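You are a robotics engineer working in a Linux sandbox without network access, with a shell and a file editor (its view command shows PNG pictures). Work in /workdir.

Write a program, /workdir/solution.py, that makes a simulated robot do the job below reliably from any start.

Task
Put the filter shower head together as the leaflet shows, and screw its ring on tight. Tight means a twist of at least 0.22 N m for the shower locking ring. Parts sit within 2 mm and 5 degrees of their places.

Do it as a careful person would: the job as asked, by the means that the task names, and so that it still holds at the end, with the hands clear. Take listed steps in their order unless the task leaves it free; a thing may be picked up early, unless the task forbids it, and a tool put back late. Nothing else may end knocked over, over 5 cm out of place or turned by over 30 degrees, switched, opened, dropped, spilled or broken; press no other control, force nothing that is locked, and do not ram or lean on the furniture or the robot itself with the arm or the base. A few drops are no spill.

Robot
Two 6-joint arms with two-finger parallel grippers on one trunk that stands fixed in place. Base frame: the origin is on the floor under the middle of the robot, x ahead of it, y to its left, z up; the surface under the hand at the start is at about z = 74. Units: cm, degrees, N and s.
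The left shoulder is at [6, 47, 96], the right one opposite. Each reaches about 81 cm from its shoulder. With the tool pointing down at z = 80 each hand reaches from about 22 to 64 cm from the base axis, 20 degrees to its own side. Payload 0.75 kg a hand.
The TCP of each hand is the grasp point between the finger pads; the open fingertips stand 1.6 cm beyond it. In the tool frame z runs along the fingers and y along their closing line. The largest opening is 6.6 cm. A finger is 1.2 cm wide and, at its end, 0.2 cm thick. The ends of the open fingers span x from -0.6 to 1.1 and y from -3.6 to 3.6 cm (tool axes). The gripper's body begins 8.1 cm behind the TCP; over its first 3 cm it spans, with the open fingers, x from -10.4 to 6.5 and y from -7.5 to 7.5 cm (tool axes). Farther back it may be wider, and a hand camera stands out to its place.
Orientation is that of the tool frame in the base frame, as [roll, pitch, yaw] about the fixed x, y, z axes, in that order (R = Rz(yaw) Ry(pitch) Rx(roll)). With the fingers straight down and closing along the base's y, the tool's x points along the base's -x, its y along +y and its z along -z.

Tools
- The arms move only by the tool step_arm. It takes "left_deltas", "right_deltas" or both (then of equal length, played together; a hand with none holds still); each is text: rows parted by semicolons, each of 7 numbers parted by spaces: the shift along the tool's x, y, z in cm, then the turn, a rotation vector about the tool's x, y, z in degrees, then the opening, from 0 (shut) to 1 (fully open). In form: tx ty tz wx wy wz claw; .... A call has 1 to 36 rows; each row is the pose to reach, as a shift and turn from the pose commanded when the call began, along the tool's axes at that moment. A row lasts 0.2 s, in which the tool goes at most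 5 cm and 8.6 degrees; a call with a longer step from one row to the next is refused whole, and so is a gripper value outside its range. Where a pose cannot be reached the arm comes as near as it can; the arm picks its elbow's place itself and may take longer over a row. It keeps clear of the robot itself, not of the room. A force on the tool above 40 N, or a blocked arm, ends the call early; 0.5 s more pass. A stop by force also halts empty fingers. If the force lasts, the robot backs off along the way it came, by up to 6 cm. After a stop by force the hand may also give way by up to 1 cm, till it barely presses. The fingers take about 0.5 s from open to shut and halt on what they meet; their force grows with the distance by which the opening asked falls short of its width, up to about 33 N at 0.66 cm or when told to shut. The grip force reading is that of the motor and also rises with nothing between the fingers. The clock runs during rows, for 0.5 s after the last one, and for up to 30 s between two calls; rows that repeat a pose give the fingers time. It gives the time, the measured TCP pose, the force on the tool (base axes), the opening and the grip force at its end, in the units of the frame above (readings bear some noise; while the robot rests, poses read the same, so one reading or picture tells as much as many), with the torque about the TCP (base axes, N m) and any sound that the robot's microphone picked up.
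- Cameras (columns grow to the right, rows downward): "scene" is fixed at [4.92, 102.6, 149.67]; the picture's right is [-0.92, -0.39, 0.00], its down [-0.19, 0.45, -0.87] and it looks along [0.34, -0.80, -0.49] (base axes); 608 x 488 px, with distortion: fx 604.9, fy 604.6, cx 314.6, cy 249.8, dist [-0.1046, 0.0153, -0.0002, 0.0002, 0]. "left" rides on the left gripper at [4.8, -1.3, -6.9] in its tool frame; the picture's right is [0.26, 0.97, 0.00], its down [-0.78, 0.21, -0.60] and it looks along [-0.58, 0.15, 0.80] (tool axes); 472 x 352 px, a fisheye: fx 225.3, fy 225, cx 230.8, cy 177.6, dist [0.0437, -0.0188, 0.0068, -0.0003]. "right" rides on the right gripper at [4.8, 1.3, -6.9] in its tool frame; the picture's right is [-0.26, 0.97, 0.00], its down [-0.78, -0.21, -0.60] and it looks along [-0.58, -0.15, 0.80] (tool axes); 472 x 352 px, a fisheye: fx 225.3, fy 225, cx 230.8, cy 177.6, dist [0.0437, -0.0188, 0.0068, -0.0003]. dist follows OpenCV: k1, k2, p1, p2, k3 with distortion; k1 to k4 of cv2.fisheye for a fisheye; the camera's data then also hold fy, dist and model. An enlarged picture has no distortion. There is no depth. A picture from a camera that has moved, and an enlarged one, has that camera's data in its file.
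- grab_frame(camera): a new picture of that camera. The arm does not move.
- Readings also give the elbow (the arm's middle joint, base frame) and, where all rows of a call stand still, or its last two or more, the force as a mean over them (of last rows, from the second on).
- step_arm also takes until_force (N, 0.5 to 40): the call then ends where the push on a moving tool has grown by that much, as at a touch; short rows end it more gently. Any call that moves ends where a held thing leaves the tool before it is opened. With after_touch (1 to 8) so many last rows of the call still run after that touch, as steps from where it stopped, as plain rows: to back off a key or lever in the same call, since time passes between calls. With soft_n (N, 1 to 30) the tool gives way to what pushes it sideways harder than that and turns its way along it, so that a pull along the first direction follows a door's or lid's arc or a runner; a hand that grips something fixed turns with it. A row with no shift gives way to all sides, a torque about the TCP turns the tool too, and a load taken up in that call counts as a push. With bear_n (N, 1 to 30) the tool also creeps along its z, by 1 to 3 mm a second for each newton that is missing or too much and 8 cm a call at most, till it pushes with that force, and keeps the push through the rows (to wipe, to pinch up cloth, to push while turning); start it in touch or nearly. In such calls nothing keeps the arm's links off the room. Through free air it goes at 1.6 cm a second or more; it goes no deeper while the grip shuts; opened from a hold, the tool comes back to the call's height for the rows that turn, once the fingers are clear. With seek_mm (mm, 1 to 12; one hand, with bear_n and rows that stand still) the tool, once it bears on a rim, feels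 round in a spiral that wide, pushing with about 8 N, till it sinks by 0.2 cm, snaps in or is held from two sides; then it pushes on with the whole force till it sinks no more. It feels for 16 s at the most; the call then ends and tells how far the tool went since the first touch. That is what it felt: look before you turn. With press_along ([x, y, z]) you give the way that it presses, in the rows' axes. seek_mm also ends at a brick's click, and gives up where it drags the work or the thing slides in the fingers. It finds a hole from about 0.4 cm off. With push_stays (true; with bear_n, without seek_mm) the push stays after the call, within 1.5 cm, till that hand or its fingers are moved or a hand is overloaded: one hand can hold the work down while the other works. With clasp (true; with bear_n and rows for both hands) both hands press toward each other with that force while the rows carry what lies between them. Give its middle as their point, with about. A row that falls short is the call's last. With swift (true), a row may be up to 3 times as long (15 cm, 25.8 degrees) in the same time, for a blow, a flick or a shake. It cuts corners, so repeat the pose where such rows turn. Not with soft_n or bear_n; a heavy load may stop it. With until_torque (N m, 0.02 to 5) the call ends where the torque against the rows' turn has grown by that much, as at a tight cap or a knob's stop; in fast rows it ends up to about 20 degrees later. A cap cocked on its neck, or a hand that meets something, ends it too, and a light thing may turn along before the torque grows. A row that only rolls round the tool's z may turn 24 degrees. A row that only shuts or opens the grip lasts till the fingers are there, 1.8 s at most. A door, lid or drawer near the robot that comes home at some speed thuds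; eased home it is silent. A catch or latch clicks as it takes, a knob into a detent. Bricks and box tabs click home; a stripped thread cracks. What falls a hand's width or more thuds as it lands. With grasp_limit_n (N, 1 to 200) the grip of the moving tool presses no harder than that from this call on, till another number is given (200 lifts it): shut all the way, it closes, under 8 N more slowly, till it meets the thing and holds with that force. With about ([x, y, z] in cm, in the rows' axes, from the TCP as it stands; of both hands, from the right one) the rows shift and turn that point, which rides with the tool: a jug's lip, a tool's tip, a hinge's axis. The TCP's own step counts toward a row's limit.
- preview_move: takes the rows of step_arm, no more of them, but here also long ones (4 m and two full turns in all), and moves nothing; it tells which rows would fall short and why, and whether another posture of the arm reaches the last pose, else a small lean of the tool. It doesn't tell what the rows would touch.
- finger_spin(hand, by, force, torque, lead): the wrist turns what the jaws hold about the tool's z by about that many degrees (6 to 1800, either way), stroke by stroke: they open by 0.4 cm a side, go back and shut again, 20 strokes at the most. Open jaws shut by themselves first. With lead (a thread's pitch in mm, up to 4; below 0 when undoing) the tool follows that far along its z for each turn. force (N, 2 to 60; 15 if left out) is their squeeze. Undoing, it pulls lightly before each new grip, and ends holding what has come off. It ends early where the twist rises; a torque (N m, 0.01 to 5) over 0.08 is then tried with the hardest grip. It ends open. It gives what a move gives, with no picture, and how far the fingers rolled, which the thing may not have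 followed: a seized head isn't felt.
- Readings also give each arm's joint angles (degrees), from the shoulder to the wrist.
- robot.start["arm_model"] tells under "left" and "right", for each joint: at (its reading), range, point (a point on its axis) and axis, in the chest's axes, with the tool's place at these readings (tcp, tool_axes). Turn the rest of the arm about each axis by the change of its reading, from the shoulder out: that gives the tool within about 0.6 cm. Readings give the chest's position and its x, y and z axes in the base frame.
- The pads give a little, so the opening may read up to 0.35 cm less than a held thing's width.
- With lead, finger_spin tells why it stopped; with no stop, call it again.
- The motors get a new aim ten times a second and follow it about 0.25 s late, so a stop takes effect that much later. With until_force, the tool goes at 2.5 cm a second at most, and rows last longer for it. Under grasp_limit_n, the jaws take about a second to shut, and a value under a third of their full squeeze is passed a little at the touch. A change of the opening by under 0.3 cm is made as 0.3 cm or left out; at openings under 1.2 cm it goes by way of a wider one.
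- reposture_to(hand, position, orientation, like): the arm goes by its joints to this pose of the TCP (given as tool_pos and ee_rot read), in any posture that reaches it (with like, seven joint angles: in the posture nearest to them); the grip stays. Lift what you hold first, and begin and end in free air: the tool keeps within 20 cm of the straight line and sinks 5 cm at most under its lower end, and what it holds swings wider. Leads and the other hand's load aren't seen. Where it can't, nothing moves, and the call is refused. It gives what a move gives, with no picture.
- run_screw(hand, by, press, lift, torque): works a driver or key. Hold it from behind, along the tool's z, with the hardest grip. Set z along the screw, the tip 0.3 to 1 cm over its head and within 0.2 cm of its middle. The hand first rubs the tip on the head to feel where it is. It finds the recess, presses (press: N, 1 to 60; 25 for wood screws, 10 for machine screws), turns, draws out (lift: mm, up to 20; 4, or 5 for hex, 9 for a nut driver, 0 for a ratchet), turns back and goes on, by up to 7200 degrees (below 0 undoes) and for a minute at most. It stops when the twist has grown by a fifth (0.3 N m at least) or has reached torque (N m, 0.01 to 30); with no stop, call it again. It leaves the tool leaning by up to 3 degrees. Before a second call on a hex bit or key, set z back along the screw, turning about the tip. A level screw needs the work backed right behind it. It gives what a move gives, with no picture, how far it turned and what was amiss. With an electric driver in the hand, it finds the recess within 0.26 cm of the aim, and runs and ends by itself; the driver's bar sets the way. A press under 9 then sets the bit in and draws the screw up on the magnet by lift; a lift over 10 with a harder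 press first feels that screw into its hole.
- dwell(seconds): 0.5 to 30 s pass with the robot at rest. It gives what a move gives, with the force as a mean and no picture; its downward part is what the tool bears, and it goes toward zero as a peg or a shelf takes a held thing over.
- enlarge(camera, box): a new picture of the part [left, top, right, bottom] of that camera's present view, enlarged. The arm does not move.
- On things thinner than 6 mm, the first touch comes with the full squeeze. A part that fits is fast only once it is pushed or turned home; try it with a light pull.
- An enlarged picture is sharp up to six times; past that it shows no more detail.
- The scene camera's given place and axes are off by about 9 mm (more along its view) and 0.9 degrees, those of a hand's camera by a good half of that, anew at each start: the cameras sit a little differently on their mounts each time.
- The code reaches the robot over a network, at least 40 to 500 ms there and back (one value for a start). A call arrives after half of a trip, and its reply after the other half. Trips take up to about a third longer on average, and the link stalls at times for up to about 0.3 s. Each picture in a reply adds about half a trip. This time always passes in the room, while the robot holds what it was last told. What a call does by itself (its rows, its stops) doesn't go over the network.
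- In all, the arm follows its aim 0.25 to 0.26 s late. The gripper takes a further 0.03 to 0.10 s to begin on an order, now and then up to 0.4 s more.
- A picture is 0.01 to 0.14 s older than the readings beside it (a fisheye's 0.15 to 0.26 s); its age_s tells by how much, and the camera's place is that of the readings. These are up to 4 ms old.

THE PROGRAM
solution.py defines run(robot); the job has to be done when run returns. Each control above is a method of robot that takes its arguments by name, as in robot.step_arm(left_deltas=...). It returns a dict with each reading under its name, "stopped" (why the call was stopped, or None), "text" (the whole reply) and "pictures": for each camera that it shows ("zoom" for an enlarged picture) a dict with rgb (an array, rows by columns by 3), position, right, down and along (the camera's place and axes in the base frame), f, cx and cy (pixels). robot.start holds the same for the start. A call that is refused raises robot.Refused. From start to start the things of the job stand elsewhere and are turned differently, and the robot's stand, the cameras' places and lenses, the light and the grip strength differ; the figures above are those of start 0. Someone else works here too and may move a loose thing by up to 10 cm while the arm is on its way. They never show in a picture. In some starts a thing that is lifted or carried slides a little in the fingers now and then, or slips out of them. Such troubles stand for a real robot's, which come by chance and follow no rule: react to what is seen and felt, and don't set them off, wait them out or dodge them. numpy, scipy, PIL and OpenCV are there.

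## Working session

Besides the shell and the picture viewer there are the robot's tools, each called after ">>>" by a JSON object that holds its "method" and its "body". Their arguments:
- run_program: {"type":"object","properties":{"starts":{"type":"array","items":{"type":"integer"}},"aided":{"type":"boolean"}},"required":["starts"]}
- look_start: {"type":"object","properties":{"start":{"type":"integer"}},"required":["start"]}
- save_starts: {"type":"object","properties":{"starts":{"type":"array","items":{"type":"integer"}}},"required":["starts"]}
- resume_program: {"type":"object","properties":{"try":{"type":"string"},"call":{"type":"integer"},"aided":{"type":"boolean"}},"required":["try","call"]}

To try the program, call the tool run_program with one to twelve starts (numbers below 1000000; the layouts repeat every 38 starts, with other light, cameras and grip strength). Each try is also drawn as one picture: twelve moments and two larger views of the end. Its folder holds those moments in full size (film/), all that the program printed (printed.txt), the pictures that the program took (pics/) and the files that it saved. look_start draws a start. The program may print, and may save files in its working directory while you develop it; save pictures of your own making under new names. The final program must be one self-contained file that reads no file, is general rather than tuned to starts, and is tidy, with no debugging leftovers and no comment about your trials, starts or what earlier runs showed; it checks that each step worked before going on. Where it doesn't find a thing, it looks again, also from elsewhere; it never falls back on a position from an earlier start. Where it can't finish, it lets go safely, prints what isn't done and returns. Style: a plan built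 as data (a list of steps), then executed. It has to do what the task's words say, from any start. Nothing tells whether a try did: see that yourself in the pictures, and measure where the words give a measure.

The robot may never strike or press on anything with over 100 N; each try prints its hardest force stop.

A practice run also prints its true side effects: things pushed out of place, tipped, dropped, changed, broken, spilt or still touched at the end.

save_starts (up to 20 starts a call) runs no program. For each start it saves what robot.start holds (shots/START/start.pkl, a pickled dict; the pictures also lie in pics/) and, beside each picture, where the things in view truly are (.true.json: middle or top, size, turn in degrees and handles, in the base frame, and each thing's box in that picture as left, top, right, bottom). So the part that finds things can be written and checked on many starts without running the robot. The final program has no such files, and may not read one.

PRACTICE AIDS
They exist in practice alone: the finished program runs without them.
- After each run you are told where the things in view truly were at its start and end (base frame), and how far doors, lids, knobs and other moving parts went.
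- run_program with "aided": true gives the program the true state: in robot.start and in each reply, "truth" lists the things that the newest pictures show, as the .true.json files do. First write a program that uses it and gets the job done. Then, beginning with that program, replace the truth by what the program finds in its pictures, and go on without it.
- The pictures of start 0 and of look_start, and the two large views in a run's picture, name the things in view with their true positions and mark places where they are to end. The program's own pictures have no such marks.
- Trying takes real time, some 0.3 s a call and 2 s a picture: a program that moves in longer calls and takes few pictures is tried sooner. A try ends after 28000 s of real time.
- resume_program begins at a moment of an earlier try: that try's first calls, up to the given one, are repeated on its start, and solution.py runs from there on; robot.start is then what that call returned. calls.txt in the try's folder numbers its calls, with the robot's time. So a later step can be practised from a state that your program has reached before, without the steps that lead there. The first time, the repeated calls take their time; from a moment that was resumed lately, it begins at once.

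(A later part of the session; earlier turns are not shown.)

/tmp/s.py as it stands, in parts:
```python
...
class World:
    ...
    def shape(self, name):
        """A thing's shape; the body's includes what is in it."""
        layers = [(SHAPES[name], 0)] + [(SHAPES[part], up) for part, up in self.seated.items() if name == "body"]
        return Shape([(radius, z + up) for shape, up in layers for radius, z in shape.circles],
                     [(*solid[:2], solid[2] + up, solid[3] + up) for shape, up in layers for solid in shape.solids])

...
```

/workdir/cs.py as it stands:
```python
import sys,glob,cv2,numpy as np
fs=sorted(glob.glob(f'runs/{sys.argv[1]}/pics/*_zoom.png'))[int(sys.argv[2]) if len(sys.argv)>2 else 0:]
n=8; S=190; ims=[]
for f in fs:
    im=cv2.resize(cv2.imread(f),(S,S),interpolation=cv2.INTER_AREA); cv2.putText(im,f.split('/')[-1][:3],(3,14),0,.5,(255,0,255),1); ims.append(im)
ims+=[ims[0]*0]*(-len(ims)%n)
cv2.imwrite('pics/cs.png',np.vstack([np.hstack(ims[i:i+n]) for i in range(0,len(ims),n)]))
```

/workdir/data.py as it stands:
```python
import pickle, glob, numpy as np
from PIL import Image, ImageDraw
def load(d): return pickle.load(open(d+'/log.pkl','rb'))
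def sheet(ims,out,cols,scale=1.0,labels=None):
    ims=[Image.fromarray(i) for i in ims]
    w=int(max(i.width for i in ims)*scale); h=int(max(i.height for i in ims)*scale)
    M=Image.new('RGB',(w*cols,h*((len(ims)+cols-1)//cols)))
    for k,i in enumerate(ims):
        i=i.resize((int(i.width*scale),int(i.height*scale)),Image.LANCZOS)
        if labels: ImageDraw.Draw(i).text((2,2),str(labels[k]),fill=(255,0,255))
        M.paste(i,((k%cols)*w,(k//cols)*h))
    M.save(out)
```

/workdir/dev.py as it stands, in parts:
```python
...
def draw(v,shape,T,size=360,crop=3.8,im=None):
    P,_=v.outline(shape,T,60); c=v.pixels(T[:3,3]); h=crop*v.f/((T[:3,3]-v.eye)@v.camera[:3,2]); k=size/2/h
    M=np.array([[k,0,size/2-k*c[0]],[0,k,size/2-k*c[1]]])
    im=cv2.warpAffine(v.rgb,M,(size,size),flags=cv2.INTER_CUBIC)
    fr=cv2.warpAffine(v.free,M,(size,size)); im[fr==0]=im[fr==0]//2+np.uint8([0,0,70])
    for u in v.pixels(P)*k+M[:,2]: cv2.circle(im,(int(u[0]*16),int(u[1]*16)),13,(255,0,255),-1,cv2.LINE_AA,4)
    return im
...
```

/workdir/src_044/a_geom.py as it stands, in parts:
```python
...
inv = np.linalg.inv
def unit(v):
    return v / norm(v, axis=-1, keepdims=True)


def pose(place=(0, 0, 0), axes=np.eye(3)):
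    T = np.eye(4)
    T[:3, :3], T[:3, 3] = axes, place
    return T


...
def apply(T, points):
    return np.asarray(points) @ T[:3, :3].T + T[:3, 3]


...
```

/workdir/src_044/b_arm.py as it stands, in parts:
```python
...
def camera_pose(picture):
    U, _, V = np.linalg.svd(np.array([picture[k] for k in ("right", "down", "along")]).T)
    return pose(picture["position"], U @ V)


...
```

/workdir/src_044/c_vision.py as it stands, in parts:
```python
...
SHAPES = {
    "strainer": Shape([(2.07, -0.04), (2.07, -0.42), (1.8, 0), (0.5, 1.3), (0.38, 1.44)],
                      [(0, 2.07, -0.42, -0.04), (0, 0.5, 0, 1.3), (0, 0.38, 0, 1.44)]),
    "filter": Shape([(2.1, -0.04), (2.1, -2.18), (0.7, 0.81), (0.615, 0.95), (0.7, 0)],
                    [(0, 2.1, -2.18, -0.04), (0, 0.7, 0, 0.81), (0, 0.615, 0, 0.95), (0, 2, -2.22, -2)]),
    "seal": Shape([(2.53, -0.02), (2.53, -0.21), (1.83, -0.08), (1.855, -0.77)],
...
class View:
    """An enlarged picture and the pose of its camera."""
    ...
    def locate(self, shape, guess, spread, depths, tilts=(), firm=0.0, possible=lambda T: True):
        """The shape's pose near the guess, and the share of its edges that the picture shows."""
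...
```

>>> {"method": "run_program", "body": {"starts": [211,220,190,193,196,199,202,205,208,225]}}

```text
start 211: the program ran to its end; ended at 568 s after 276 calls; force stops 0; side effects: none; picture: runs/045_start211/film.png
truly, at the start (base frame, cm): hand shower body middle [47.2, 11.4, 77.5], turned -60.0 degrees; mesh strainer middle [34.6, -3.1, 75.5], turned 6.0 degrees; bead filter middle [57.0, 23.5, 76.8], turned 167.0 degrees; shower seal middle [59.5, 0.5, 75.6], turned 76.0 degrees; spray plate middle [48.9, -11.1, 76.1], turned -110.0 degrees; shower locking ring middle [44.2, -3.3, 76.2], turned -85.0 degrees; green work board middle [50.0, 4.7, 74.6], turned -85.0 degrees
truly, at the end (base frame, cm): hand shower body middle [41.0, 1.7, 77.5], turned -75.0 degrees; mesh strainer middle [43.1, -5.6, 76.7], turned -9.0 degrees; bead filter middle [43.1, -5.6, 77.9], turned 141.0 degrees; shower seal middle [43.0, -5.6, 79.7], turned 52.0 degrees; spray plate middle [43.0, -5.6, 80.6], turned -86.0 degrees; shower locking ring middle [43.0, -5.6, 79.7], turned -101.0 degrees; funnel crown middle [41.5, 71.1, 74.6], turned -90.0 degrees; green work board middle [50.0, 4.7, 74.6], turned -85.0 degrees
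Could not put the seal in: the left arm was stopped: stopped in row 5 (left hand): the held thing left the tool; the commanded pose is now the measured one

start 220: the program ran to its end; ended at 511 s after 307 calls; force stops 0; side effects: none; picture: runs/045_start220/film.png
truly, at the start (base frame, cm): hand shower body middle [43.6, 22.0, 77.5], turned -31.0 degrees; mesh strainer middle [33.6, -9.0, 76.1], turned -12.0 degrees; bead filter middle [60.1, -2.6, 76.4], turned -177.0 degrees; shower seal middle [43.6, -13.2, 74.4], turned 121.0 degrees; spray plate middle [48.6, -1.1, 76.1], turned -7.0 degrees; shower locking ring middle [38.7, 4.0, 76.2], turned -92.0 degrees; green work board middle [45.4, 11.3, 74.6], turned -92.0 degrees; shower head leaflet middle [73.4, 9.0, 87.3], turned -89.0 degrees; boat funnel middle [44.5, 73.5, 76.2], turned -90.0 degrees
truly, at the end (base frame, cm): hand shower body middle [36.2, 6.0, 77.5], turned -88.0 degrees; bead filter middle [36.5, -1.5, 77.9], turned 159.0 degrees; spray plate middle [36.4, -1.6, 80.6], turned -22.0 degrees; shower locking ring middle [36.5, -1.6, 79.7], turned -169.0 degrees; green work board middle [45.4, 11.3, 74.6], turned -92.0 degrees
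Could not put the filter in: the right arm was stopped: stopped in row 5 (right hand): the held thing left the tool; the commanded pose is now the measured one
Could not put the filter in: the right arm was stopped: stopped in row 1 (right hand): the held thing left the tool; the commanded pose is now the measured one
Could not put the locking ring on: the ring has caught on the way down

start 190: the program ran to its end; ended at 550 s after 322 calls; force stops 0; side effects: none; picture: runs/045_start190/film.png
truly, at the start (base frame, cm): hand shower body middle [43.3, 13.3, 77.5], turned -63.0 degrees; mesh strainer middle [59.3, -11.5, 76.1], turned -22.0 degrees; bead filter middle [59.1, 15.2, 76.8], turned 38.0 degrees; shower seal middle [48.7, -16.4, 75.2], turned 2.0 degrees; spray plate middle [31.0, 2.7, 75.8], turned 147.0 degrees; shower locking ring middle [39.4, -1.2, 76.2], turned -88.0 degrees; green work board middle [45.7, 6.5, 74.6], turned -88.0 degrees; shower head leaflet middle [74.9, 10.0, 87.3], turned -88.0 degrees
truly, at the end (base frame, cm): hand shower body middle [38.3, 4.0, 77.5], turned -88.0 degrees; mesh strainer middle [38.5, -3.6, 76.7], turned -21.0 degrees; shower seal middle [38.5, -3.6, 79.7], turned 64.0 degrees; spray plate middle [38.6, -3.6, 80.6], turned 92.0 degrees; shower locking ring middle [38.5, -3.6, 79.7], turned -75.0 degrees; green work board middle [45.7, 6.5, 74.6], turned -88.0 degrees; boat funnel middle [44.5, 68.5, 76.2], turned -90.0 degrees
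Could not put the spray plate on: the plate is not seated

start 193: the program ran to its end; ended at 529 s after 263 calls; force stops 0; side effects: none; picture: runs/045_start193/film.png
truly, at the start (base frame, cm): hand shower body middle [49.9, 7.2, 77.5], turned -66.0 degrees; mesh strainer middle [38.1, 2.2, 76.1], turned -134.0 degrees; bead filter middle [61.0, 4.9, 76.8], turned -172.0 degrees; shower seal middle [48.1, -14.0, 75.6], turned -4.0 degrees; spray plate middle [41.1, -17.7, 76.1], turned 176.0 degrees; shower locking ring middle [45.3, -7.1, 76.2], turned -91.0 degrees; green work board middle [51.9, 0.2, 74.6], turned -91.0 degrees
truly, at the end (base frame, cm): hand shower body middle [44.1, 0.4, 77.5], turned -101.0 degrees; mesh strainer middle [42.7, -7.0, 76.7], turned -145.0 degrees; bead filter middle [42.6, -7.0, 77.9], turned -163.0 degrees; shower seal middle [42.7, -7.1, 79.7], turned -34.0 degrees; spray plate middle [42.6, -7.0, 80.6], turned 174.0 degrees; shower locking ring middle [42.7, -7.1, 79.7], turned -90.0 degrees; funnel crown middle [41.5, 71.1, 74.6], turned -90.0 degrees
Could not put the filter in: the filter is not where it was

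start 196: the program ran to its end; ended at 408 s after 233 calls; force stops 0; side effects: none; picture: runs/045_start196/film.png
truly, at the start (base frame, cm): hand shower body middle [39.1, 9.9, 77.5], turned -15.0 degrees; mesh strainer middle [42.2, -14.7, 76.1], turned -142.0 degrees; bead filter middle [56.7, 10.0, 76.8], turned -153.0 degrees; shower seal middle [44.4, -28.3, 74.4], turned -7.0 degrees; spray plate middle [31.4, -8.5, 75.7], turned 36.0 degrees; shower locking ring middle [39.7, -5.3, 76.2], turned -89.0 degrees; green work board middle [46.0, 2.4, 74.6], turned -89.0 degrees; shower head leaflet middle [75.0, 0.3, 87.3], turned -96.0 degrees
truly, at the end (base frame, cm): hand shower body middle [35.1, 4.8, 77.5], turned -77.0 degrees; mesh strainer middle [36.8, -2.6, 76.7], turned -130.0 degrees; spray plate middle [36.9, -2.6, 80.6], turned 45.0 degrees; shower locking ring middle [36.8, -2.6, 79.7], turned -99.0 degrees; boat funnel middle [44.5, 63.5, 76.2], turned -90.0 degrees; boat funnel middle [44.5, 69.0, 76.2], turned -90.0 degrees; funnel crown middle [36.5, 71.1, 74.6], turned -90.0 degrees; green work board middle [46.0, 2.3, 74.6], turned -89.0 degrees

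start 199: the program ran to its end; ended at 438 s after 234 calls; force stops 0; side effects: none; picture: runs/045_start199/film.png
truly, at the start (base frame, cm): hand shower body middle [40.7, 14.0, 77.5], turned 5.0 degrees; mesh strainer middle [37.1, -10.3, 75.8], turned -33.0 degrees; bead filter middle [52.3, 28.2, 76.8], turned -174.0 degrees; shower seal middle [56.8, 14.8, 75.6], turned -12.0 degrees; spray plate middle [50.7, -7.6, 76.1], turned -92.0 degrees; shower locking ring middle [43.7, 3.4, 76.2], turned 2.0 degrees; green work board middle [43.8, 12.3, 74.6], turned -91.0 degrees
truly, at the end (base frame, cm): hand shower body middle [35.1, 5.6, 77.5], turned -81.0 degrees; mesh strainer middle [36.4, -1.9, 76.7], turned 36.0 degrees; bead filter middle [36.4, -1.9, 77.9], turned 137.0 degrees; shower seal middle [36.4, -1.9, 79.7], turned -78.0 degrees; spray plate middle [36.4, -1.9, 80.6], turned -81.0 degrees; shower locking ring middle [36.4, -1.9, 79.7], turned -37.0 degrees; green work board middle [43.8, 12.3, 74.6], turned -91.0 degrees

start 202: the program ran to its end; ended at 379 s after 220 calls; force stops 0; side effects: none; picture: runs/045_start202/film.png
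truly, at the start (base frame, cm): hand shower body middle [41.4, 6.9, 77.5], turned 3.0 degrees; mesh strainer middle [38.1, -14.4, 76.1], turned 9.0 degrees; bead filter middle [50.1, 23.6, 76.8], turned 58.0 degrees; shower seal middle [50.4, -2.0, 75.6], turned -9.0 degrees; spray plate middle [41.4, -21.3, 75.5], turned -62.0 degrees; shower locking ring middle [33.6, -5.6, 76.2], turned -86.0 degrees; green work board middle [39.6, 2.4, 74.6], turned -86.0 degrees
truly, at the end (base frame, cm): hand shower body middle [31.9, 9.8, 77.5], turned -100.0 degrees; mesh strainer middle [30.6, 2.3, 76.7], turned 27.0 degrees; bead filter middle [30.6, 2.4, 77.9], turned 31.0 degrees; shower seal middle [30.5, 2.4, 79.7], turned -20.0 degrees; spray plate middle [30.5, 2.4, 80.6], turned 0.0 degrees; shower locking ring middle [30.6, 2.3, 79.7], turned -90.0 degrees; boat funnel middle [39.5, 63.5, 76.2], turned -90.0 degrees; boat funnel middle [39.5, 69.0, 76.2], turned -90.0 degrees; green work board middle [39.6, 2.4, 74.6], turned -86.0 degrees; funnel crown middle [31.5, 71.1, 74.6], turned -90.0 degrees

start 205: the program ran to its end; ended at 522 s after 276 calls; force stops 0; side effects: none; picture: runs/045_start205/film.png
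truly, at the start (base frame, cm): hand shower body middle [42.3, 10.2, 77.5], turned -61.0 degrees; mesh strainer middle [58.6, 1.4, 76.1], turned 99.0 degrees; bead filter middle [31.4, -2.2, 76.8], turned 8.0 degrees; shower seal middle [33.3, -26.5, 74.4], turned -91.0 degrees; spray plate middle [47.5, -17.7, 76.1], turned -110.0 degrees; shower locking ring middle [39.0, -4.5, 76.2], turned -86.0 degrees; green work board middle [45.0, 3.5, 74.6], turned -86.0 degrees
truly, at the end (base frame, cm): hand shower body middle [39.8, 3.2, 77.5], turned -90.0 degrees; mesh strainer middle [39.7, -4.4, 76.7], turned 82.0 degrees; bead filter middle [39.7, -4.4, 77.9], turned -7.0 degrees; shower seal middle [39.7, -4.4, 79.7], turned -79.0 degrees; spray plate middle [39.7, -4.4, 80.6], turned -95.0 degrees; shower locking ring middle [39.7, -4.4, 79.7], turned -89.0 degrees; boat funnel middle [44.5, 63.5, 76.2], turned -90.0 degrees; boat funnel middle [44.5, 69.0, 76.2], turned -90.0 degrees; funnel crown middle [36.5, 71.1, 74.6], turned -90.0 degrees; green work board middle [45.0, 3.4, 74.6], turned -86.0 degrees

start 208: the program ran to its end; ended at 399 s after 229 calls; force stops 0; side effects: none; picture: runs/045_start208/film.png
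truly, at the start (base frame, cm): hand shower body middle [38.5, 1.4, 77.5], turned 16.0 degrees; mesh strainer middle [31.1, -21.4, 76.1], turned 96.0 degrees; bead filter middle [49.2, -10.7, 76.8], turned 122.0 degrees; shower seal middle [52.6, -19.2, 75.6], turned 143.0 degrees; spray plate middle [38.3, -28.2, 74.9], turned -117.0 degrees; shower locking ring middle [35.0, -10.2, 76.2], turned -90.0 degrees; green work board middle [41.4, -2.7, 74.6], turned -90.0 degrees; shower head leaflet middle [70.4, -1.3, 87.3], turned -95.0 degrees
truly, at the end (base frame, cm): hand shower body middle [32.7, 7.3, 77.5], turned -79.0 degrees; mesh strainer middle [34.1, -0.1, 76.7], turned 107.0 degrees; spray plate middle [34.2, -0.2, 80.6], turned -93.0 degrees; shower locking ring middle [34.1, -0.2, 79.7], turned -82.0 degrees; boat funnel middle [39.5, 58.5, 76.2], turned -90.0 degrees; boat funnel middle [39.5, 64.0, 76.2], turned -90.0 degrees; funnel crown middle [31.5, 66.1, 74.6], turned -90.0 degrees; upper deck middle [48.5, 65.0, 75.0], turned -90.0 degrees; funnel crown middle [31.5, 72.3, 74.6], turned -90.0 degrees; green work board middle [41.4, -2.7, 74.6], turned -90.0 degrees; wheelhouse middle [39.5, 71.5, 75.2], turned -80.0 degrees

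start 225: the program ran to its end; ended at 453 s after 275 calls; force stops 0; side effects: none; picture: runs/045_start225/film.png
truly, at the start (base frame, cm): hand shower body middle [37.6, 18.0, 77.5], turned -87.0 degrees; mesh strainer middle [27.1, 4.3, 76.1], turned -104.0 degrees; bead filter middle [50.2, 10.6, 76.8], turned -62.0 degrees; shower seal middle [51.5, 2.5, 75.6], turned -49.0 degrees; spray plate middle [54.0, -7.4, 76.1], turned 95.0 degrees; shower locking ring middle [39.3, -3.5, 76.2], turned -113.0 degrees; green work board middle [40.7, 6.8, 74.6], turned -89.0 degrees; shower head leaflet middle [70.4, 6.3, 87.3], turned -92.0 degrees
truly, at the end (base frame, cm): hand shower body middle [33.5, 2.8, 77.5], turned -109.0 degrees; mesh strainer middle [31.1, -4.5, 76.7], turned -110.0 degrees; bead filter middle [31.1, -4.5, 77.9], turned -85.0 degrees; spray plate middle [31.1, -4.4, 80.6], turned 120.0 degrees; shower locking ring middle [31.1, -4.4, 79.7], turned -100.0 degrees; green work board middle [40.8, 6.8, 74.6], turned -89.0 degrees; boat funnel middle [39.5, 68.5, 76.2], turned -90.0 degrees
Could not put the locking ring on: the ring does not show in the hand
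Could not put the locking ring on: the ring does not show in the hand
Could not put the locking ring on: the ring does not show in the hand
Could not put the locking ring on: the ring does not show in the hand
```

```bash
cd /workdir; diff solution.py runs/045_start225/solution.py && echo same; python3 cs.py 045_start225 18; ls runs/045_start225/pics | grep -c zoom.png
```

```text
same
67
```

View /workdir/pics/cs.png

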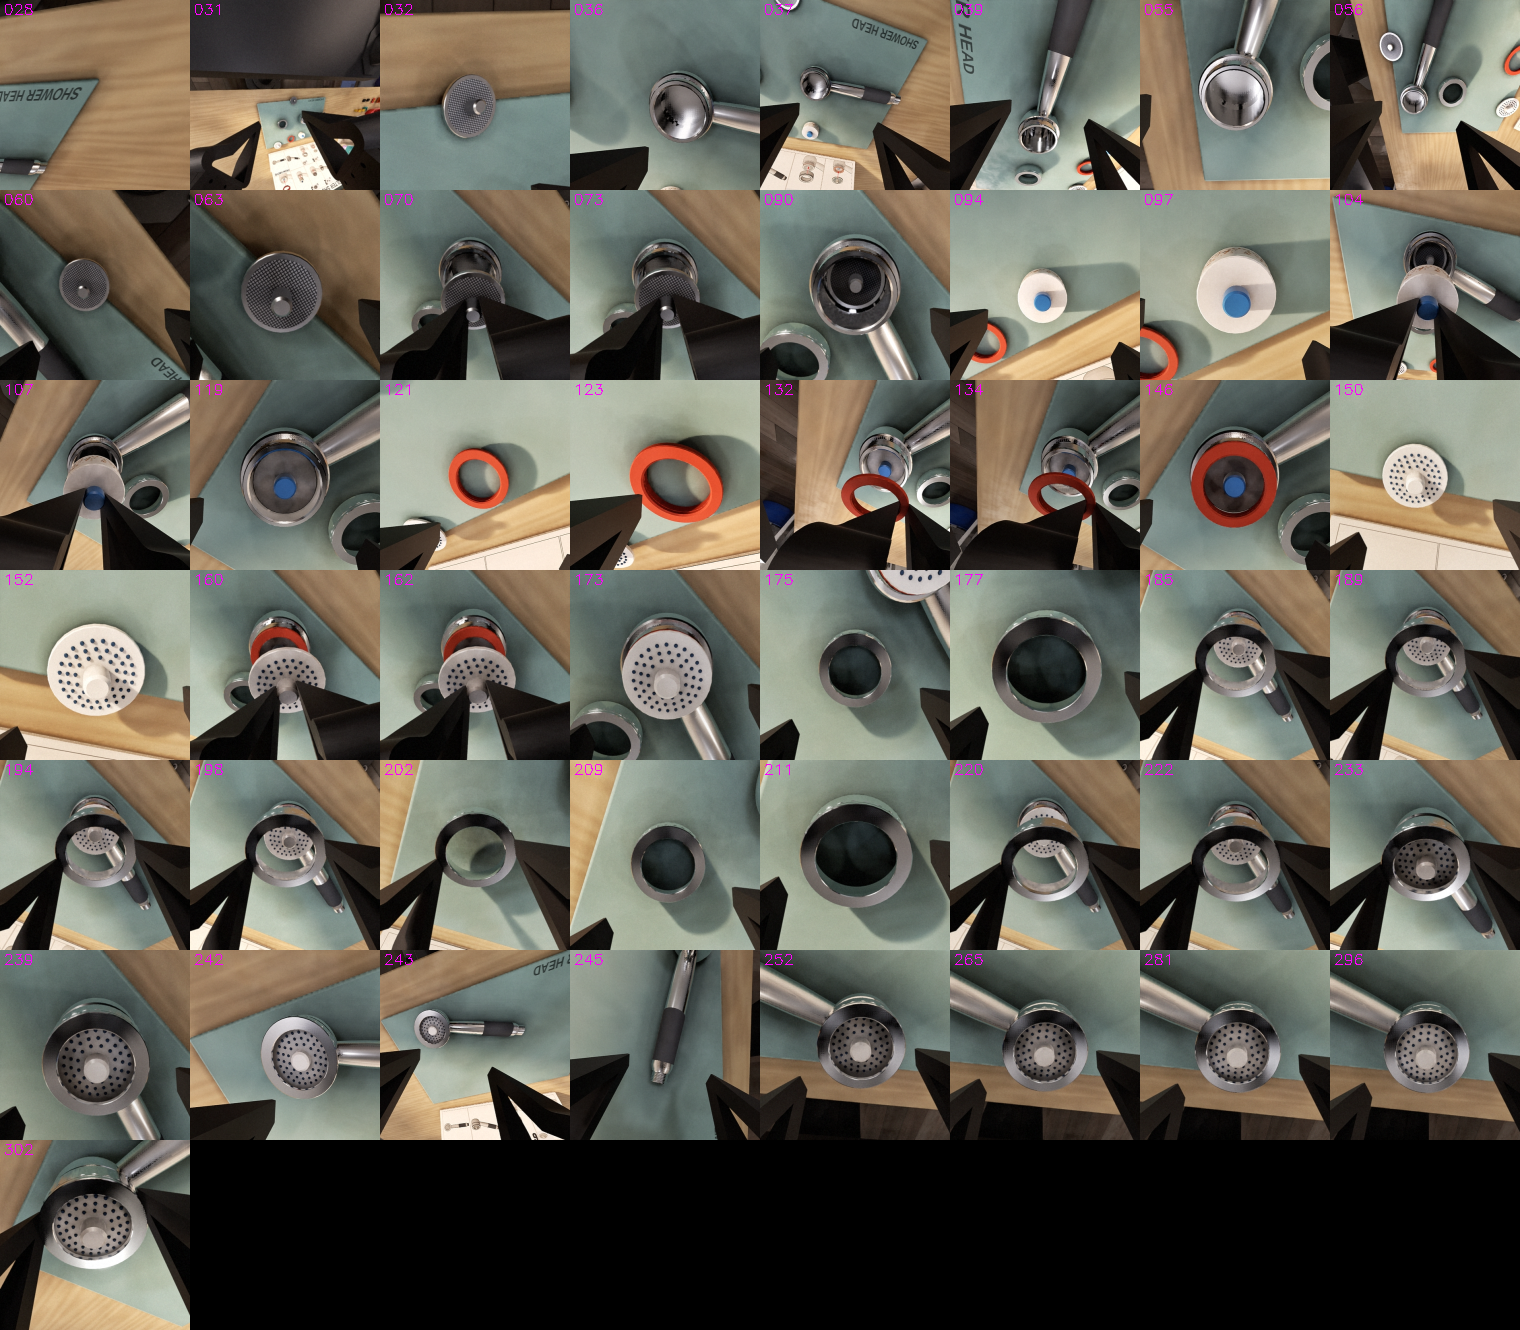

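```bash
cd /workdir && cat > t58.py <<'E'
from dev import *
import json,sys
from PIL import Image
def pic(run,k):
    j=json.load(open(f'runs/{run}/pics/{k:03d}_zoom.json')); j['rgb']=np.array(Image.open(f'runs/{run}/pics/{k:03d}_zoom.png').convert('RGB')); return j
ims=[];lab=[]
for k in (185,189,194,198,202,220,222,233):
    p=pic('045_start225',k); v=View(p,camera_pose(p)); ray=unit(v.camera[:3,:3]@np.r_[(np.array(p['rgb'].shape[1::-1])/2-v.middle)/v.f,1])
    g=pose(v.eye+ray*8.6)
    T,s=v.locate(SHAPES['ring'],g,1.5,np.arange(-1.5,1.6,.5),(10,20),0)
    print(k,'%.2f'%s,apply(inv(v.camera),T[:3,3]),np.degrees(T[:2,2]),T[:3,3],v.f,v.middle,p['rgb'].shape)
    ims+=[draw(v,SHAPES['ring'],T)]; lab+=['%d %.2f'%(k,s)]
sheet(ims,'pics/m.png',4,1,lab)
E
python3 t58.py
```

```text
185 0.60 [-0.16 -1.39 10.04] [ 5.93 -3.87] [30.73 -4.91 85.04] 346.7 [243.2 288.8] (472, 472, 3)
189 0.61 [-0.16 -1.39 10.05] [ 5.83 -4.18] [30.74 -4.76 85.24] 346.7 [243.2 288.8] (472, 472, 3)
194 0.65 [-0.16 -1.39 10.04] [ 5.51 -4.13] [30.74 -4.49 85.11] 346.7 [243.2 288.8] (472, 472, 3)
198 0.63 [-0.16 -1.39 10.04] [ 6.02 -3.85] [30.67 -5.09 84.78] 346.7 [243.2 288.8] (472, 472, 3)
202 0.59 [-0.15 -1.4  10.04] [ 4.02 -4.57] [40.39 -9.37 78.08] 346.7 [243.2 288.8] (472, 472, 3)
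220 0.75 [-0.07 -0.49  9.39] [ 4.92 -3.67] [30.98 -4.39 86.17] 349.5 [238.4 293.4] (472, 472, 3)
222 0.73 [-0.08 -0.49  9.39] [ 4.47 -3.36] [30.78 -4.7  84.95] 353.8 [241.  292.7] (472, 472, 3)
233 0.70 [-0.08 -0.49  9.39] [ 4.68 -3.  ] [31.18 -4.56 80.97] 353.8 [241.  292.7] (472, 472, 3)
```

View /workdir/pics/m.png

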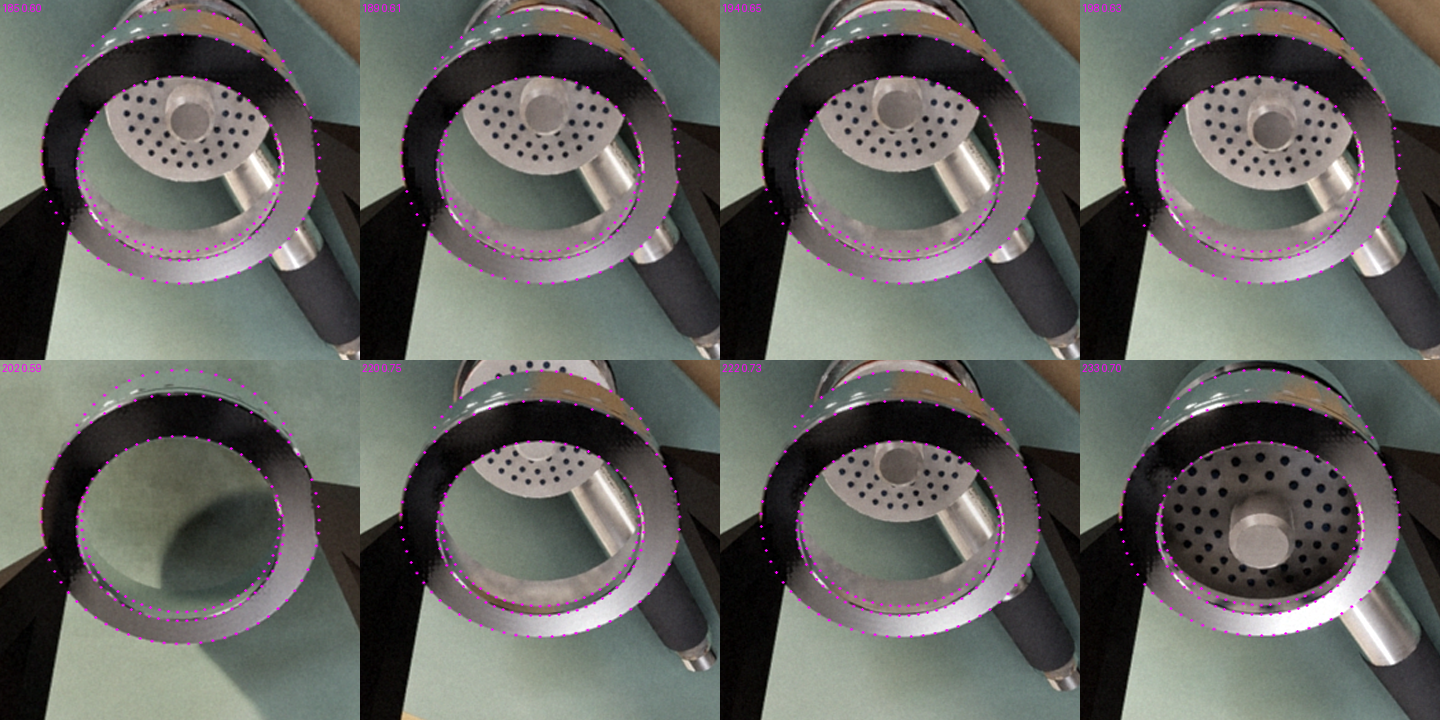

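```bash
cd /workdir && for s in 220 190 196 208; do python3 cs.py 045_start$s 14; cp pics/cs.png pics/cs_$s.png; done
```

```text
(no output)
```

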